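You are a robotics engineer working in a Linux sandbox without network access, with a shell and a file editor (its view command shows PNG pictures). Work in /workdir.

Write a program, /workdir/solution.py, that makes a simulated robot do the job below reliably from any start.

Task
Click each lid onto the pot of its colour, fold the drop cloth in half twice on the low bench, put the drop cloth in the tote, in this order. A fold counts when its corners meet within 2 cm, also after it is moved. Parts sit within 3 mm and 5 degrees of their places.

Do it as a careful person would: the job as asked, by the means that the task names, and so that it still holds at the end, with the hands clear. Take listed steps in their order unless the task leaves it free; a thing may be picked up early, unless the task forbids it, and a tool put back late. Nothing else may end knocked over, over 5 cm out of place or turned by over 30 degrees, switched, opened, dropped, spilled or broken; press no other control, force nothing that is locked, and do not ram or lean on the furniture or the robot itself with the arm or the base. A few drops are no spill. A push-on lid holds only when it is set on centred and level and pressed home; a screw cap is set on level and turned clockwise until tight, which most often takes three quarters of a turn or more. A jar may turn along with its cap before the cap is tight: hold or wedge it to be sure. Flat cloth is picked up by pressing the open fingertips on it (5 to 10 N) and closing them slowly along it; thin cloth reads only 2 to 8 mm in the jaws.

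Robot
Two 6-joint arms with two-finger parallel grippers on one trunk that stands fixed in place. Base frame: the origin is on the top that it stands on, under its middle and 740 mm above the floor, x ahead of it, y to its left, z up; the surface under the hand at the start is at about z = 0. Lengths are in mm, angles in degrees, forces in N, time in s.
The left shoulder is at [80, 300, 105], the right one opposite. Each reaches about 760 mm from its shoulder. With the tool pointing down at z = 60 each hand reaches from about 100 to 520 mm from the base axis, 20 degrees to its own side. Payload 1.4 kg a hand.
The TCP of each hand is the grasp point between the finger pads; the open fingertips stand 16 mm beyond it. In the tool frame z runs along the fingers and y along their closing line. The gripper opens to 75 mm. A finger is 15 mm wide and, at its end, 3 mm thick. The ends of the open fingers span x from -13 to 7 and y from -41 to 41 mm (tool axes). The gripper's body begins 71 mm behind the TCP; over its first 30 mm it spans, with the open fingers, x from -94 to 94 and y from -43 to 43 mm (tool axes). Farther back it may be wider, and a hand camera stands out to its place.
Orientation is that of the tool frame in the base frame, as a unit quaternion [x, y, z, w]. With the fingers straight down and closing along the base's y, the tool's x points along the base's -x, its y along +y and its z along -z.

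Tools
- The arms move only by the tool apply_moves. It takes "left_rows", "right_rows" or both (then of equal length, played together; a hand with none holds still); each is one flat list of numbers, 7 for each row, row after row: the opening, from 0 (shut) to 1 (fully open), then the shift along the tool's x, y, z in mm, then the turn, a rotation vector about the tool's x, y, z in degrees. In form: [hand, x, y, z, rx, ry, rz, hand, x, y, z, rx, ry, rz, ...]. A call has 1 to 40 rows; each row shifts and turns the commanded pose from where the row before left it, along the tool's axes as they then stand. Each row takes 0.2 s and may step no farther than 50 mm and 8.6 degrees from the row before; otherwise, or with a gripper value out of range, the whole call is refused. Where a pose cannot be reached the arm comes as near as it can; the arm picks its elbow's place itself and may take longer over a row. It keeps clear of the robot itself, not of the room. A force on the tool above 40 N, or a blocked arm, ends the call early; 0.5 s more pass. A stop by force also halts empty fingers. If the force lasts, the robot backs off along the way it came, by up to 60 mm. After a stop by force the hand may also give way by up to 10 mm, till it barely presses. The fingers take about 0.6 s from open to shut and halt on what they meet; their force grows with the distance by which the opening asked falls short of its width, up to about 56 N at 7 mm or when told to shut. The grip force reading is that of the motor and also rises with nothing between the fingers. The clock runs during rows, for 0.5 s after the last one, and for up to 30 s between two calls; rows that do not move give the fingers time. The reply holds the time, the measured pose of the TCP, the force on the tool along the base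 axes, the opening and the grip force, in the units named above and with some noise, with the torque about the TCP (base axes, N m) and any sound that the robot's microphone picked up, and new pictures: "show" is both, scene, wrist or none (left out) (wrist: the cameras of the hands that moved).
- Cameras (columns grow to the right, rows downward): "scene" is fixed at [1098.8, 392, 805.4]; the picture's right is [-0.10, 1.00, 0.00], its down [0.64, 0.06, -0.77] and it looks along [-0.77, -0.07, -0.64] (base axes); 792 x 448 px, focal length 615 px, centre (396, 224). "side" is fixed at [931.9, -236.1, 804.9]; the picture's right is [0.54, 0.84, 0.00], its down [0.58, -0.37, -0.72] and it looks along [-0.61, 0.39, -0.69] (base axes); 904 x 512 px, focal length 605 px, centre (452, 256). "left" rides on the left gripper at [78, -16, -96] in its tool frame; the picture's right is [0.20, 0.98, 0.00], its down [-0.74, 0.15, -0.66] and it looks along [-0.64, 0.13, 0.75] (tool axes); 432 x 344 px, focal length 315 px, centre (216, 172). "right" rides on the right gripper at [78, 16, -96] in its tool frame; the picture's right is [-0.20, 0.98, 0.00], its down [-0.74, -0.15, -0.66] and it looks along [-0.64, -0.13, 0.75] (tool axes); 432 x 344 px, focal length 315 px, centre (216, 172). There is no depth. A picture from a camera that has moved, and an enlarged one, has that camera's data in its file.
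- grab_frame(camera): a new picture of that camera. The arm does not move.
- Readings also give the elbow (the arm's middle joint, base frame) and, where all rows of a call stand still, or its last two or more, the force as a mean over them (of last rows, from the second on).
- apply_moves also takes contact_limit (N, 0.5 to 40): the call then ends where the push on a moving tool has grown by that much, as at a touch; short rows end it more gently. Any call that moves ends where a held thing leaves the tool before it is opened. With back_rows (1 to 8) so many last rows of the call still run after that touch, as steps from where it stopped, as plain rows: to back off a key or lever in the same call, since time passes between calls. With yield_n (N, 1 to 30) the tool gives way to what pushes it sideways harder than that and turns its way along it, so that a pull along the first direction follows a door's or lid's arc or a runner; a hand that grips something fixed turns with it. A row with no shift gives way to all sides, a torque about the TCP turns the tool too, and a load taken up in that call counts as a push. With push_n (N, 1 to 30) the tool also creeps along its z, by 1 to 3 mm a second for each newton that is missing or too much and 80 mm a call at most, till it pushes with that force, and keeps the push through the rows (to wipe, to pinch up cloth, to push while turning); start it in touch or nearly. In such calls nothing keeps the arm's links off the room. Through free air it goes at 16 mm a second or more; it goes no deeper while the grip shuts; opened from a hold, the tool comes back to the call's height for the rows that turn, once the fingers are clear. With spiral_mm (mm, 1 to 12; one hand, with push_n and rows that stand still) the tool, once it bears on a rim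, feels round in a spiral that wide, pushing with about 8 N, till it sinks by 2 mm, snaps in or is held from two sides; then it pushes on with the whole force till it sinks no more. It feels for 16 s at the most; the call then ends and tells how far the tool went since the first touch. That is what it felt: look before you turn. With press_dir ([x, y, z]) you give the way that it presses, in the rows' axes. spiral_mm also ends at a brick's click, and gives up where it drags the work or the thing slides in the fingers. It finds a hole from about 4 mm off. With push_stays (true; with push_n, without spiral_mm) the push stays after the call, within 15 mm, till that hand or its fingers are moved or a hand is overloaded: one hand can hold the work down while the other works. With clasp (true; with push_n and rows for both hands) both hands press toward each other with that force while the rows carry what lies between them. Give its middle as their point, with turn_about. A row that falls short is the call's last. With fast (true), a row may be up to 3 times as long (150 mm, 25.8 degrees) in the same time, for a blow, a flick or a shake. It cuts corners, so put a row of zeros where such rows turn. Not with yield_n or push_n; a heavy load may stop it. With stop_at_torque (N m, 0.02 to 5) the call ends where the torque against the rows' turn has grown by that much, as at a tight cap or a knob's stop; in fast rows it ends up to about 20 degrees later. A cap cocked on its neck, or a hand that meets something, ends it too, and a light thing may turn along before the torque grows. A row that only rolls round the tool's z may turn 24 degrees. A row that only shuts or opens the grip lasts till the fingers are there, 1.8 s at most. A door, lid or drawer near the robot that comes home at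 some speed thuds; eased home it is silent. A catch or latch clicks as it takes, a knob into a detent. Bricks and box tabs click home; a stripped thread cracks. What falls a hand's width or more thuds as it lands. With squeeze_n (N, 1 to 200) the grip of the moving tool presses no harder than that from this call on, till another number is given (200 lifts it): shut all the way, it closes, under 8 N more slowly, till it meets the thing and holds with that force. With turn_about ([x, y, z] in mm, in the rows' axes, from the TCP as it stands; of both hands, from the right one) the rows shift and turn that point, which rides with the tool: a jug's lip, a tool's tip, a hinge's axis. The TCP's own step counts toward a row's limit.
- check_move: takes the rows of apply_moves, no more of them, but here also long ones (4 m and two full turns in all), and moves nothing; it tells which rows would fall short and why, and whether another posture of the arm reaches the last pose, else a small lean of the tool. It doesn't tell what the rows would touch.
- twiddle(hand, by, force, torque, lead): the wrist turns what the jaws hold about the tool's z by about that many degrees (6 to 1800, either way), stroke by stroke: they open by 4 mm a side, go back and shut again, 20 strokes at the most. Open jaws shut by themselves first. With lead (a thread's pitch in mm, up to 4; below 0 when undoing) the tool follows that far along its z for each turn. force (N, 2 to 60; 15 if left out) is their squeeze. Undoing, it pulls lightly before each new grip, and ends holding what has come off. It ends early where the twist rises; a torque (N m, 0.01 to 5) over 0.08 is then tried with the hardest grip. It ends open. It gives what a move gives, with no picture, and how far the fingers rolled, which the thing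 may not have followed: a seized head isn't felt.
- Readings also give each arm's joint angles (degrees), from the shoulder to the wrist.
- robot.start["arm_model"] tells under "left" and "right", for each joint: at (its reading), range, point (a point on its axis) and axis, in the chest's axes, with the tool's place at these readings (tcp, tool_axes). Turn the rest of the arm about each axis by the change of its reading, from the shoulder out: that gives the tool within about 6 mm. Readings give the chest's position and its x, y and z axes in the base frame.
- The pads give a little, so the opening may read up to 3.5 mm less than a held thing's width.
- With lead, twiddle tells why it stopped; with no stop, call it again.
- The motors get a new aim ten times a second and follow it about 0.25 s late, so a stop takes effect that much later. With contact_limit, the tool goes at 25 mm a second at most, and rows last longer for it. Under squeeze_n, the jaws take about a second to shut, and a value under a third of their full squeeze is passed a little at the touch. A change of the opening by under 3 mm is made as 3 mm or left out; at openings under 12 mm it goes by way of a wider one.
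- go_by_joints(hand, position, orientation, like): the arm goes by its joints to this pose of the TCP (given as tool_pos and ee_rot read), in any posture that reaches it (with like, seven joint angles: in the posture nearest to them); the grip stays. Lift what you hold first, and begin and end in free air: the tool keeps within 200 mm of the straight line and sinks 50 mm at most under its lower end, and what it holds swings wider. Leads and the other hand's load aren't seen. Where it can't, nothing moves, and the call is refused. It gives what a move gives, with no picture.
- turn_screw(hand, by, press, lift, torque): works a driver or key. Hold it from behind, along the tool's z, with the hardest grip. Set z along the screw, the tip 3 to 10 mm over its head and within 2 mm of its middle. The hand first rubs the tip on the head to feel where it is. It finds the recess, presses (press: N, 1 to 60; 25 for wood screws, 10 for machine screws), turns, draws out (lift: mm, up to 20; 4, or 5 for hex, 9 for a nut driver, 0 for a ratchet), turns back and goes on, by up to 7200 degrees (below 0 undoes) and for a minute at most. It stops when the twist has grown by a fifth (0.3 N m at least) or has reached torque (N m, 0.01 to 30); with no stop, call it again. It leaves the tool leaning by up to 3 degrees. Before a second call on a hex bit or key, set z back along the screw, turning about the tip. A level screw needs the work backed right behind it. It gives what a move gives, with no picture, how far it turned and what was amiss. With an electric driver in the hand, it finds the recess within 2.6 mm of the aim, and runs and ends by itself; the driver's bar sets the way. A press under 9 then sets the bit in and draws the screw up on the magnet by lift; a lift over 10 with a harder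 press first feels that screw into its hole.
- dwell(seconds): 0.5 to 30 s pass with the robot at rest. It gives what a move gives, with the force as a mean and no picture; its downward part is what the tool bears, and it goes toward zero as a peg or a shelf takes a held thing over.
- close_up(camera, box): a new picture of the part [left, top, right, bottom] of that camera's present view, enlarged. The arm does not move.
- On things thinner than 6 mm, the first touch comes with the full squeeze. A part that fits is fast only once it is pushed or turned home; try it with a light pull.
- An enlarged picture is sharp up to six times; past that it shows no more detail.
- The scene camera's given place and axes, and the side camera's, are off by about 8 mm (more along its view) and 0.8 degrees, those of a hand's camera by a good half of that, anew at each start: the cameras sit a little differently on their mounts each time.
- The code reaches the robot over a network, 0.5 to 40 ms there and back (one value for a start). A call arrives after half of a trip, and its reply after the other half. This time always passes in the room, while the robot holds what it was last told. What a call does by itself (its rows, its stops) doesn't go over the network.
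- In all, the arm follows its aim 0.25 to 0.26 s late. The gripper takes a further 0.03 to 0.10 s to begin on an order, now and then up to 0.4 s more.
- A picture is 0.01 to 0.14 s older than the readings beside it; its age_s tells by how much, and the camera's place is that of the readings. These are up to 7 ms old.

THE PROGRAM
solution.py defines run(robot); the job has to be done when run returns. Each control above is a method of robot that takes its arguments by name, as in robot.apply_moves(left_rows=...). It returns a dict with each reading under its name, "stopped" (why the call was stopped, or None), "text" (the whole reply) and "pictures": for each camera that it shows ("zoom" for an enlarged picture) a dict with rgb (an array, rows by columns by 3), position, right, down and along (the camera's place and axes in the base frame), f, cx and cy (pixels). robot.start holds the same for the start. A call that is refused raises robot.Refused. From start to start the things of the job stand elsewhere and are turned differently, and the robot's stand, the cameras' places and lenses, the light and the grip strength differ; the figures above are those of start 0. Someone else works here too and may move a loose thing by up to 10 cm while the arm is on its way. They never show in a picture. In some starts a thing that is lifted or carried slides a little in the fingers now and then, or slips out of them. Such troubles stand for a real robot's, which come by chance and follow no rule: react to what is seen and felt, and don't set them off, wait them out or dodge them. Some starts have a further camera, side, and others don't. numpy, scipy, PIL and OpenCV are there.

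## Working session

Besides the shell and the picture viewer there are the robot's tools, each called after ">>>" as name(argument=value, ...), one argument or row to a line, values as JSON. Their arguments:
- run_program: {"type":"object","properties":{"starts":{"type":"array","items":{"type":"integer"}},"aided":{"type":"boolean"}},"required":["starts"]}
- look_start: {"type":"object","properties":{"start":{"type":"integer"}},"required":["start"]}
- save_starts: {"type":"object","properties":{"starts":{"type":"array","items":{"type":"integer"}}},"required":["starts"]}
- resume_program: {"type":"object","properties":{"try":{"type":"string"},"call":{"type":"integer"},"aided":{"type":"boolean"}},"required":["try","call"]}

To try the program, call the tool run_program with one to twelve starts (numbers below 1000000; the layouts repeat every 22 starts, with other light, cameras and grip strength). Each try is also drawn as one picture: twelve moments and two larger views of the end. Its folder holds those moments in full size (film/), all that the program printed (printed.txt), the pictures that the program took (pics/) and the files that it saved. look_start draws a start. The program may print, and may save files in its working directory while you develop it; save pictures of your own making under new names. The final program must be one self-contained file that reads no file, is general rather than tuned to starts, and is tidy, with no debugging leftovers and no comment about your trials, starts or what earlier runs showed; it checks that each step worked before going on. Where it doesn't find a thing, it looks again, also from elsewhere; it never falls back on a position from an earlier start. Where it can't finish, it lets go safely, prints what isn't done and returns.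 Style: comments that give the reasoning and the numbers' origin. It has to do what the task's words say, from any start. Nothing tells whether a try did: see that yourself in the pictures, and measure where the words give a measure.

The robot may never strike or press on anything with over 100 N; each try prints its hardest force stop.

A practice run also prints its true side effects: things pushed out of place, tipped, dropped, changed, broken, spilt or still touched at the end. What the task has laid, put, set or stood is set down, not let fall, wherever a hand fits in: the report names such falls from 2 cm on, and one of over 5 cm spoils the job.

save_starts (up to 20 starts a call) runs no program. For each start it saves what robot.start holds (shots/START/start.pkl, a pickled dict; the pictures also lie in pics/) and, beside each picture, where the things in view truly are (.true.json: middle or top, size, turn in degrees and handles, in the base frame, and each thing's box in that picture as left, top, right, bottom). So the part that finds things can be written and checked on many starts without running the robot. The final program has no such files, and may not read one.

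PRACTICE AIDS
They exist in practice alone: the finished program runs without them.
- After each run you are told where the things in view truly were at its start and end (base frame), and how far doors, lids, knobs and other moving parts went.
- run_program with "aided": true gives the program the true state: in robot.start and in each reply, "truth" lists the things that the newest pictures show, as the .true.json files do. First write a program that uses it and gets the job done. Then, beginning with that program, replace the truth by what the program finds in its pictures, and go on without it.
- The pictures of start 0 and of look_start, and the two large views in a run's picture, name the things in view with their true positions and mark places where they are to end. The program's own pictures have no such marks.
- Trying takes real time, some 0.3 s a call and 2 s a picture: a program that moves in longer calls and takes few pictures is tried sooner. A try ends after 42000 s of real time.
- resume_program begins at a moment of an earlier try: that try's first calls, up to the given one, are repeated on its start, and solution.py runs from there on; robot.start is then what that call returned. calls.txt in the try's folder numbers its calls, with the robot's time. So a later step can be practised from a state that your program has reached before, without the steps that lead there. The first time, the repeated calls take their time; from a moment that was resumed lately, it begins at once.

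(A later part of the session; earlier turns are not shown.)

View /workdir/view/a.png

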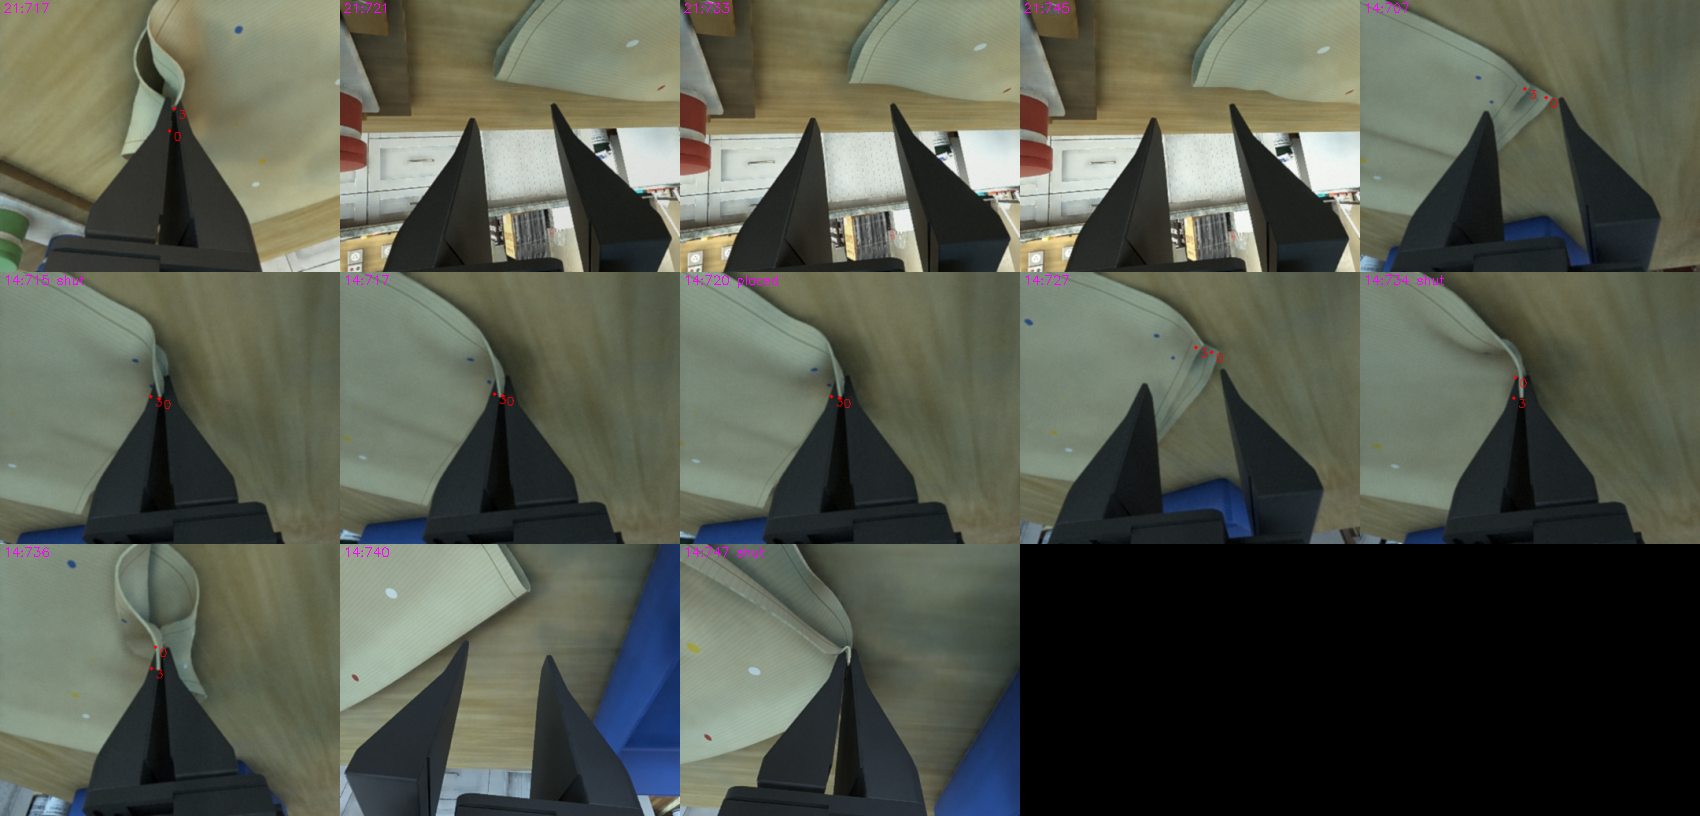

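```bash
cd /workdir; cat src/j_stow.py; grep -E "^(669|680|781|792): +## L2" runs/103_start14/notes.txt | cut -c1-100; sh dev/f.sh 103_start14 660 850 150| grep -E "measured|shut|behind|pinch|packet|## (fold|pat|squ)|: placed"; cd dev; python3 hv.py 6 290 103_start14:792-850
```

```text
# ----------------------------------------------------------------------------
# Stowing: only one arm reaches into the tote. Hung from one hand the layers would fan out,
# so the hand drags the cloth over the rim, where friction keeps them together. It leads the
# cloth by the corner where both folds meet: the rim would part the layers of an open edge.
# ----------------------------------------------------------------------------

# A packet is the frame of the folded cloth's middle. Its leading corner lies at -QUARTER.
QUARTER = np.array([WIDTH / 4, HALF_LONG / 2])
TRAIL = heading(QUARTER)  # dragged, the cloth trails this far off the packet's way ahead
HITCH = 175.0  # and it turns like a trailer of this length
SWING = 72 * DEG  # pulled more sideways than this, it would fold over
# The fingertips' way from the tote's middle: toward its far wall, along it, and up. It enters at
# one end and swings the cloth round toward the other, till its long side lies along the tote's.
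# A lower hand would draw the tote along.
WAY_IN = ((-150, -95, 105), (-60, -95, 115), (25, -85, 110))
WAY_ROUND = ((75, -48, 90), (96, 40, 70), (88, 116, 30))


class Stower(Folder):
    def packet_of(self, lower):
        frame, width = self.frame_of(lower)
        return Frames(frame(-QUARTER[0], width / 2), frame.yaw, frame.side)

    @staticmethod
    def packet_corner(packet, side):
        """The leading corner (-1) or the open ones (1)."""
        return Corner(packet(*side * QUARTER), packet.yaw + packet.side * np.pi / 4 + np.pi * (side > 0))

    def tote_frame(self, side):
        """The tote's middle, with the way ahead to its far long wall."""
        ahead = self.tote.axes[:, 1] * np.sign(self.tote.axes[:, 1] @ (self.tote.place - self.middle))
        return Frames(at_height(self.tote.place, 0), heading(ahead), side)

    # -- lining the cloth up with the tote --------------------------------------

    def find_packet(self, expected):
        """The folded cloth as the fixed cameras show it, about there."""
        self.among(self.drapes(50), lambda: self.park(square_round(expected.origin, 120, 60, 0)))
        charts = [self.chart(shot, expected.origin, 270, 2.5, 2 * LAYER)
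                  for shot in self.fixed_shots(box_corners(expected.origin, [250, 250, 5]))]
        ahead, across, turned = grid(*[np.arange(-100, 101, 5)] * 2, np.arange(-69, 70, 3) * DEG)
        packets = Frames(expected(ahead, across), expected.yaw + turned, expected.side)
        pairs = [(QUARTER * (out + at * out[::-1]) - 9 * out, QUARTER * (out + at * out[::-1]) + 9 * out)
                 for out in RING[::12, :2] for at in np.linspace(-0.8, 0.8, 7)]
        fits = outline_fits(charts, packets, pairs)
        best = fits > fits.max() - 1
        note('packet', fits.max(), best.sum(), packets.origin[best].mean(0), packets.yaw[best].mean() / DEG, 'expected', expected.origin, expected.yaw / DEG)
        if fits.max() < 9:
            return expected
        return Frames(packets.origin[best].mean(0), packets.yaw[best].mean(), expected.side)

    def make_room(self, packet):
        """Slides the cloth to where its leading corner is easy to take, and the others have room
        to swing round the trailer's axle."""
        x, y = grid(*[np.arange(-200, 201, 20)] * 2)
        shifts = np.c_[x, y, 0 * x]
        corners = self.packet_corner(Frames(packet.origin + shifts, packet.yaw + 0 * x, packet.side), -1)
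        places = scoop(26).place(corners)
        cost = (self.strain_at_bench(self.stower, places, corners.inward, 20, True, 69, alone=True)[0] / 2
                + shortfall(self.room(places + HITCH * along(corners.inward), 30), 185, 0) / 4
                + norm(shifts) / 40 + 3 * shifts.any(1))
        note('room', cost[len(cost) // 2], cost.min(), shifts[cost.argmin()])
        return self.shove(packet, shifts[cost.argmin()]) if cost.min() < cost[len(cost) // 2] else packet

    def shove(self, packet, shift):
        """The near hand's fingertips press on the cloth ahead of its middle, and slide it."""
        arm = self.near
        yaw, lean = grid(np.arange(0, 360, 10), np.arange(-10, 41, 5))
        tips = packet.origin + 3 * LAYER * UP + 30 * unit(shift) + np.linspace(0 * shift, shift, 9)
        low, high = (arm.for_tip(tips + up * UP, tool_axes(yaw * DEG, lean * DEG)[:, None]) for up in (0, 40))
        cost = (shortfall(np.minimum(arm.room_in_joints(low), arm.room_in_joints(high)).min(1) / DEG, 20, 5) / 2
                + shortfall(self.clearance(arm, low, JAW, touch=30).min(1), 25, 8) / 3 + np.abs(lean) / 4)
        best = cost.argmin()
        note('shove', shift, 'cost', cost[best], yaw[best], lean[best])
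        if np.isinf(cost[best]):
            return packet
        self.set_jaws({arm: 30})
        self.among(self.drapes(35), lambda: self.travel(arm, high[best, 0]))
        self.follow({arm: joint_line(arm.q, low[best, 0])}, 60, rest=1)
        # Under 10 N the cloth drags on the bench with about 4 N.
        self.bear(arm, 3 * unit(shift) - 10 * UP)
        self.follow({arm: low[best]}, 100, rest=1)
        note('shoved', arm.tip - tips[-1], self.reply[arm.name + '_force'])
        self.bear(arm, 0 * UP, 2)
        self.dip(arm, -50)
        see(self, 'shoved')
        return self.find_packet(Frames(packet.origin + shift, packet.yaw, packet.side))

    def way_to_tote(self, tip, tail, tote):
        """The hand's stops, round the cloth till that trails behind it, and on over the rim."""
        stops = [at_height(tip, 15)]
        for goal in WAY_IN:
            while tote.measure(stops[-1])[0] < goal[0] - 25 and len(stops) < 30:
                pull = heading(stops[-1] - tail)
                tip = stops[-1] + 50 * along(pull + np.clip(wrap(heading(tote(*goal) - stops[-1]) - pull), -SWING, SWING))
                tail = tip + HITCH * unit(at_height(tail - tip, 0))
                stops.append(at_height(tip, np.clip(150 - self.from_tote(tip), 28, goal[2])))
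        return stops

    # -- over the rim -----------------------------------------------------------

    def drag(self, arm, stops, tail):
        """Leads the cloth through these stops. The hand turns along with the cloth, whose tail
        is at first in this place. Gives where it is then."""
        tip, postures = arm.tip, [arm.q]
        for stop in stops:
            for tip in np.linspace(tip, stop, 10):
                tail = tip + HITCH * unit(at_height(tail - tip, 0))
            postures.append(self.upright(arm, stop, heading(tail - tip) + arm.hold.yaw, postures[-1]))
        note('clear', self.clearance(arm, through(postures, 12), touch=30).min())
        if not self.follow({arm: through(postures, 12)}, 90, rest=1):
            raise Trouble(f"the cloth was not carried through: {self.stop}")
        see(self, 'stow')
        return tail

    def cloth_on_rim(self):
        """How long a part of the tote's rim shows its colour to no fixed camera."""
        tote, middle = self.tote, Tote.HALF - Tote.WALL / 2
        turning = np.array([(1, 1), (-1, 1), (-1, -1), (1, -1), (1, 1)]) * middle
        rim = tote.place + np.c_[through(turning, 25), np.full(100, Tote.HEIGHT)] @ tote.axes.T
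        seen, blue = np.zeros((2, 100), bool)
        for shot in self.fixed_shots(box_corners(tote.place + 30 * UP, [220, 200, 30])):
            keep(self, shot, 'rim')
            near = rim[:, None] + np.vstack([4 * RING[::12], 9 * RING[::12], -8 * UP])
            seen |= shot.sees(rim)
            blue |= shot.sees(rim) & (shot.sample(shot.scores["blue"], near).max(1) > 0.4)
        note('rim', seen.sum(), np.flatnonzero(seen & ~blue))
        return (seen & ~blue).mean() * 4 * middle.sum()

    def stow(self, lower):
        """Puts the folded cloth in the tote, and sees that its corners still meet. Gives what is amiss."""
        self.look_for_tote()
        arm, packet = self.stower, self.make_room(self.find_packet(self.packet_of(lower)))
        corner, tote = self.packet_corner(packet, -1), self.tote_frame(packet.side)
        # The hand faces away from its base when it is over the tote.
        back = along(corner.inward) @ (tote(*WAY_IN[0]) - arm.base) < 0
        corner = self.take_stack(arm, corner, scoop(26, np.pi * back), layered=True, spread=20)
        see(self, 'scooped')
        tail = arm.tip + HITCH * along(corner.inward)
        stops = self.way_to_tote(arm.tip, tail, tote)
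        note('way', np.array(stops).round().tolist())
        tail = self.drag(arm, stops, tail)
        self.find_tote(self.tote.place)
        tote = self.tote_frame(packet.side)
        tail = self.drag(arm, [tote(*stop) for stop in WAY_ROUND], tail)
        # Raising the hand draws the cloth's tail in.
        for up in (130, 170):
            if self.cloth_on_rim() <= 25:
                break
            self.drag(arm, [at_height(arm.tip, up), arm.tip], tail)
        yaw = heading(tail - arm.tip) - packet.side * TRAIL
        packet = Frames(at_height(arm.tip + 125 * unit(tail - arm.tip), 0), yaw, packet.side)
        self.lift_off([arm])
        self.stowed = True
        self.carry({arm: [at_height(arm.tip - 30 * unit(at_height(arm.tip - arm.base, 0)), 130)]})
        save(self, 'in', packet=packet)
        self.look_for_tote()
        see(self, 'stowed')
        gap = self.check_stack(arm, self.packet_corner(packet, 1), 4, GAP_ALLOWED).gap
        self.look_for_tote()
        see(self, 'end')
        if self.cloth_on_rim() > 25:
            self.begin_anew("the cloth hangs over the tote's rim")
            return ["the cloth hangs over the tote's rim"]
        return [] if gap <= GAP_ALLOWED else ["the cloth's corners are not seen to meet"]
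669:   ## L2 L3 L4 [[-26, 8, 17], [-370, -8, 15], [-350, -5, 8]] MAX 370 top 20.00 tip [-390.  -23. 
680:   ## L2 L3 L4 [[-25, 8, 15], [-372, -4, 6], [-350, -2, 4]] MAX 372 top 19.00 tip [-363.  -17.  
781:   ## L2 L3 L4 [[8, -4, -5], [-1, 10, -6], [19, 13, -5]] MAX 24 top 26.00 tip [24. 91. 42.] outl
792:   ## L2 L3 L4 [[23, -4, 3], [11, 10, 1], [32, 12, 3]] MAX 34 top 23.00 tip [ 15.  20. 111.] out
662: placed right [-1.4 0.8 -0.3] yaw off -18.96 inset [19. 3.8 0. ] lower ([ 449. -353.9] in 93 hems [3. 3.]) clear 37.43
669: ## folded t=1280 [[241,-42,3],[427,-338,11],[440,-354,18],[248,-68,20]] []
680: ## patted t=1296 [[241,-42,3],[425,-340,7],[438,-358,9],[247,-68,18]] []
686: # measured [-1.8 -0.4 0. ] right tip [34.9 -0. 83.9] o 75.00 {1: [18,12,6],2: [2,-4,8]}
690: # measured [ 17. -21.9 0. ] right tip [26.9 -1.4 87.5] o 75.00 {0: [10,5,2],3: [24,-17,17]}
704: # measured [ 17. -21.9 0. ] right tip [22. 3.1 85.9] o 75.00 {0: [9,6,2],3: [24,-16,16]}
707: pinch right ([231.7 -34.8] in -19 hems [2.2 2.9]) yaw 78.13 lean 10.00
714: shut [257.2 -57.5 4.7] 1.90 58.10
715: # shut right tip [ 31.7 -12.9 3.8] o 1.90 {0: [34,-2,9],3: [36,-20,24]}
719: placed right [-0.7 1.6 0.1] yaw off -0.97 inset [ 22. -12.9 0. ] lower ([231.7 -34.8] in -19 hems [2.2 2.9]) clear 37.68
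727: pinch right ([222.8 -13.6] in -29 hems [0.6 2.5]) yaw 70.71 lean 10.00
733: shut [250.8 -38. 5.9] 2.10 58.50
734: # shut right tip [36.4 -8.1 5. ] o 2.10 {0: [41,-8,2],3: [39,-21,31]}
736: behind 2.0399032 of 3027
740: pinch left ([411.3 84.9] in -100 hems [3. 1.4]) yaw -11.87 lean 5.00
746: shut [400.4 61.6 -4.4] 2.40 45.80
747: # shut left tip [25. -6.5 -5.2] o 2.40 {}
772: placed left [5.4 5.9 0.2] yaw off -84.62 level -10.21
774: placed right [12.1 8.4 2.7] yaw off -94.22 level 9.68
781: ## folded t=1450 [[352,-165,10],[331,-155,5],[344,-171,4],[351,-156,5]] []
792: ## squared t=1468 [[357,-176,1],[330,-155,4],[343,-172,2],[348,-155,4]] []
796: # measured [ 1.8 -5.3 0. ] right tip [ 0.9 12.8 81.5] o 74.50 {0: [10,-9,0],1: [26,21,3],2: [11,5,1],3: [29,3,3]}
803: packet 24.74 1 [400.4 -39.2 0. ] -60.30 expected [394.7 -48.8 0. ] -57.30
806: pinch left ([466.6 93.4] in -104 hems [-0.4 1.2]) yaw -105.30 lean 10.00
812: shut [459.3 68.8 -8. ] 3.30 58.00
813: # shut left tip [25.6 -1.3 -8.9] o 3.30 {}
815: behind 315.05945 of 3816
821: placed left [ 1.2 -1.5 2.5] yaw off 0.30 inset [26. -1.2 0. ] lower ([466.6 93.4] in -104 hems [-0.4 1.2]) clear 33.36
15
```

View /workdir/view/a.png

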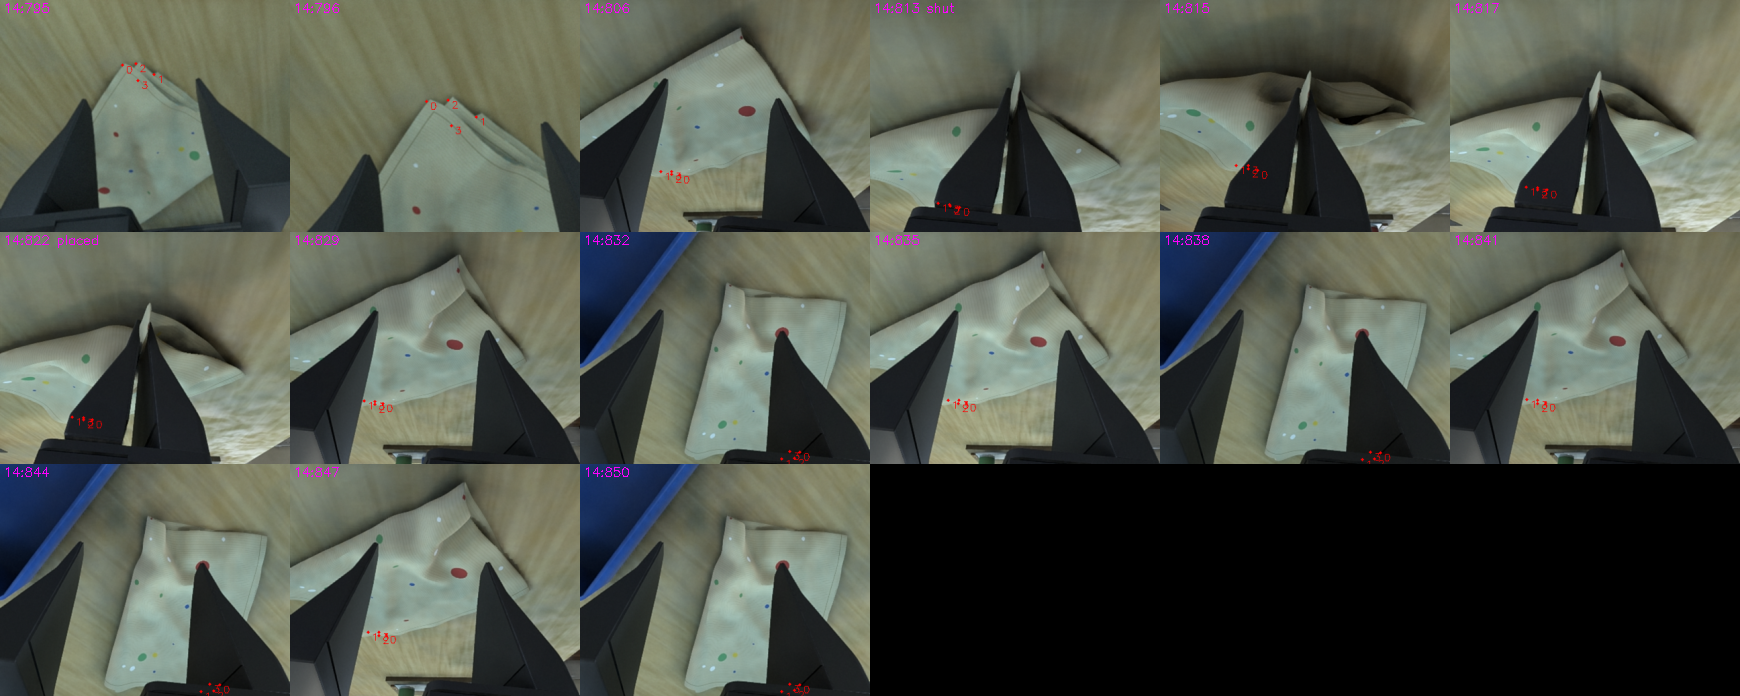

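```bash
cd /workdir; cat dev/mock.py | cut -c1-200; ls dev/*.py | xargs -n1 basename | tr '\n' ' '; cat dev/replay.py | cut -c1-200
```

```text
"""mock.py RUN..: runs the cloth part of src on an ideal robot with made-up sight, to catch slips of the pen"""
import sys,os,pickle,traceback
from pl import *
from lib import *
import lib
V=os.environ.get('V')
lib.note=(lambda *a:print(*a)) if V else (lambda *a: print(*a) if a[0] in('TROUBLE',) else None)
lib.traceback=traceback
exec(open('/workdir/src/z_run.py').read(),lib.__dict__)
class Fake:
    class Refused(Exception): pass
    def __init__(s,m):
        s.r=dict(m.reply,text='',stopped=None);s.m=m;s.span=[590,470,590,330,590,330];s.truth=None
    def pic(s,name):
        if name in s.m.wide:
            w=s.m.wide[name];p,a=w.told
        else:
            arm=getattr(s.m,name);w=s.m.mounts[arm];R=Rotation.from_quat(s.r[name+'_ee_rot']).as_matrix()
            p=s.r[name+'_tool_pos']+R@w.mount[0];a=w.mount[1]@R.T
        return dict(rgb=w.rgb,f=w.f,cx=w.centre[0],cy=w.centre[1],position=p,right=a[0],down=a[1],along=a[2])
    def apply_moves(s,show=None,**k):
        r=s.r=dict(s.r,pictures={})
        for h in('left','right'):
            if h+'_rows' in k:
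                rows=np.reshape(k[h+'_rows'],(-1,7));assert np.isfinite(rows).all() and len(rows)<=40
                p=np.array(r[h+'_tool_pos']);R=Rotation.from_quat(r[h+'_ee_rot']).as_matrix()
                for row in rows: p=p+R@row[1:4];R=R@from_rotvec(row[4:]*DEG)
                r[h+'_tool_pos']=p;r[h+'_ee_rot']=Rotation.from_matrix(R).as_quat();r[h+'_opening']=max(rows[-1,0]*75,2.2);r[h+'_force']=np.zeros(3)
                if show: r['pictures'][h]=s.pic(h)
        r['clock']+=.2*len(rows)+.5
        return r
    def grab_frame(s,camera): return dict(s.r,pictures={camera:s.pic(camera)})
    def close_up(s,camera,box): return dict(s.r,pictures={'zoom':s.pic(camera)})
    def go_by_joints(s,**k): return s.r
Arm.friction=lambda s,q:np.zeros(np.shape(q))+1e-9
lib.BACKLASH=1e-9
def good(p,way):
    c=Corner(p,way);c.hems=np.ones(2)*.03;c.straight=1;return c
def stack(s,e,reach): _stack(s,e,reach);return good(e.place,e.inward)
def corners(s,near,reach,inward,spread): _corners(s,near,20,inward,0);return [good(near,inward)]
_stack,_corners=Chart.stack,Chart.corners
Chart.stack,Chart.corners=stack,corners
lib.cloth_places=lambda ch:square_round(ch[0].places.mean((0,1)),70,3,1.)
_fit=lib.fit_edge
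lib.fit_edge=lambda ch,f,w:f
def wrap_(cls,name,result):
    old=getattr(cls,name)
    def new(s,*a,**k): return result(s,old(s,*a,**k),*a)
    setattr(cls,name,new)
wrap_(Stower,'left_behind',lambda *a:False);wrap_(Stower,'cloth_on_rim',lambda *a:0)
wrap_(Stower,'stretch',lambda s,*a:s.robot.span.pop(0) if s.robot.span else 330)
Stower.find_tote=lambda s,a:True
if os.path.exists('/workdir/dev/mock_more.py'): exec(open('/workdir/dev/mock_more.py').read())
for run in sys.argv[1:]:
    m=state(run,lib.Stower,'lids');m.robot=Fake(m)
    for a in m.arms: a.aim=a.reading.copy();a.lead[:]=0;a.wound=np.zeros(6);a.push=np.zeros(3)
    lib.PATIENCE=m.reply['clock']+300
    t=time.time();print(run,lib.put_cloth_away(m),'clock %.0f cpu %.0f'%(m.reply['clock'],time.time()-t),flush=True)
    for a in m.arms: a.hold=Hold(a,Corner(a.tip,0),scoop(20));a.opening=2
    m.regroup(True)
an1.py an10.py an11.py an2.py an3.py an4.py an5.py an6.py an7.py an8.py an9.py at.py bl.py cam.py cd.py ch.py cm.py cn.py crop.py cs.py cv.py d1.py d2.py d3.py d4.py d5.py dbg.py devtools.py eb.py flaps.py gaps.py gr.py half.py hc.py holds.py hv.py kept.py ki.py kin.py kl.py ks.py land.py lay.py lc.py lib.py low.py lw.py ly.py mock.py mock_more.py mv.py nf.py off.py ov.py pics.py pinches.py pk.py pl.py pl10.py pl11.py pl12.py pl2.py pl3.py pl4.py pl5.py pl6.py pl7.py pl8.py pl9.py pots0.py pt.py replay.py rob.py rp.py sh1.py st.py stk.py stt.py stv.py t1.py t2.py tc.py tm.py tr.py trail.py tw.py two.py tz.py v1.py v2.py v3.py v4.py v5.py v6.py zc.py zf.py zh.py zl.py "python3 replay.py RUNPREFIX : runs solution.py on the recorded replies"
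import sys,glob,pickle,runpy,cv2
def records(prefix):
    d=glob.glob('/workdir/runs/'+prefix+'*')[0];f=open(d+'/replies.pkl','rb');out=[]
    files=sorted(glob.glob(d+'/pics/*.png'),key=lambda f:int(f.split('/')[-1].split('_')[0]))
    while True:
        try: out.append(pickle.load(f))
        except EOFError: return out
        for c,p in out[-1][2]['pictures'].items():
            for k in [k for k in files if k.endswith('_'+c+'.png')]:
                im=cv2.imread(k)[:,:,::-1];files.remove(k)
                if int(im.sum(dtype='int64'))==p['rgb']: p['rgb']=im.copy();p['file']=k;break
class End(BaseException): pass
class Replay:
    replay=True
    class Refused(Exception): pass
    def __init__(s,prefix,stop=None):
        s.rec=records(prefix)[:stop];s.start=s.rec[0][2];s.n=0;s.truth=s.start.get('truth')
    def __getattr__(s,name):
        def call(**k):
            s.n+=1
            if s.n>=len(s.rec): raise End('record ends')
            if s.rec[s.n][0]!=name: raise End(f'call {s.n} differs: {name} for {s.rec[s.n][0]}')
            if s.rec[s.n][2].get('truth'): s.truth=s.rec[s.n][2]['truth']
            return s.rec[s.n][2]
        return call
if __name__=='__main__':
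    try: runpy.run_path('/workdir/solution.py')['run'](Replay(sys.argv[1]))
    except End as e: print('END',e)
```

```bash
cd /workdir; wc -l src/*.py; cat build.py stat.sh full.sh lab1.sh lab2.sh lab3.sh mk.sh | cut -c1-200
```

```text
   330 src/a_core.py
   276 src/b_motion.py
   381 src/c_sight.py
   398 src/d_survey.py
   273 src/e_lids.py
   241 src/f_hands.py
   239 src/g_chart.py
   547 src/h_spread.py
   499 src/i_fold.py
   167 src/j_stow.py
    39 src/z_run.py
  3390 total
import sys,glob,re
src=''.join(open(f).read() for f in sorted(glob.glob('/workdir/src/[a-y]_*.py')))
open('/workdir/dev/lib.py','w').write(src+'\ndef note(*a): print(*a)\ndef keep(*a): pass\ndef see(*a): pass\ndef save(*a,**k): pass\n')
if len(sys.argv)>1:
    open('/workdir/solution.py','w').write(src+'\n\n'+open('/workdir/dev/devtools.py').read()+'\n\n'+open(sys.argv[1]).read())
else:
    src+=open(glob.glob('/workdir/src/z_*.py')[0]).read()
    open('/workdir/solution.py','w').write(re.sub(r'(?m)^ *(note|keep|see|save)\(.*\n','',src))
# dev build that never gives an attempt up, goes on folding anew, and stops hard at a clock limit
cd /workdir; (cat exp/lab_two.py; sed 's/^def run(robot)/def run0(robot)/' src/z_run.py; cat <<F
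LIMIT=${1:-1900};PATIENCE=9999;LIDS=${2:-1}
class Over(BaseException): pass
_take2=Mover.take
def take2(s,r):
    _take2(s,r)
    if r['clock']>LIMIT: raise Over
Mover.take=take2
Folder.begin_anew=lambda s,why:note('WOULD',why)
def main(robot):
    m=Stower(robot)
    try:
        m.survey()
        if LIDS: print(m.fit_lids())
        save(m,'lids')
        while m.reply['clock']<LIMIT-450: note('RESULT',put_cloth_away(m))
    except Over: print('limit')
F
) | sh mk.sh
cd /workdir; (sed 's/^def run(robot)/def main(robot)/' src/z_run.py; echo "PATIENCE = ${1:-1200}") | sh mk.sh
cd /workdir; (cat exp/lab_nip.py exp/lab_two.py; cat; cat <<'E'
PATIENCE=100
def main(robot):
    m=setup(robot);m.take_short_edge=lambda:None
    _p=m.plan_fold
    def pf():
        f=_p();f.origin=f(15);del m.plan_fold;return f
    Spreader.take_short_edge=lambda s:None;del m.take_short_edge;m.plan_fold=pf
    lower=m.fold_again(m.fold_once())
    if 'more' in globals(): more(m,lower)
E
) | sh mk.sh
cd /workdir; (cat exp/lab_two.py; cat; cat <<'E'
PATIENCE=100
def main(robot):
    m,lower=once19(robot)
    lower=m.fold_again(lower)
    if 'more' in globals(): more(m,lower)
E
) | sh mk.sh
cd /workdir; (cat exp/lab_two.py; cat; cat <<'F'
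PATIENCE=100
def main(robot):
    m=load(robot,'097_start19',Stower,'twice');m.take(robot.start)
    see(m,'begin')
    print(m.stow(m.lower))
F
) | sh mk.sh
cd /workdir; cat exp/util.py - > exp/_x.py; python3 build.py exp/_x.py
```

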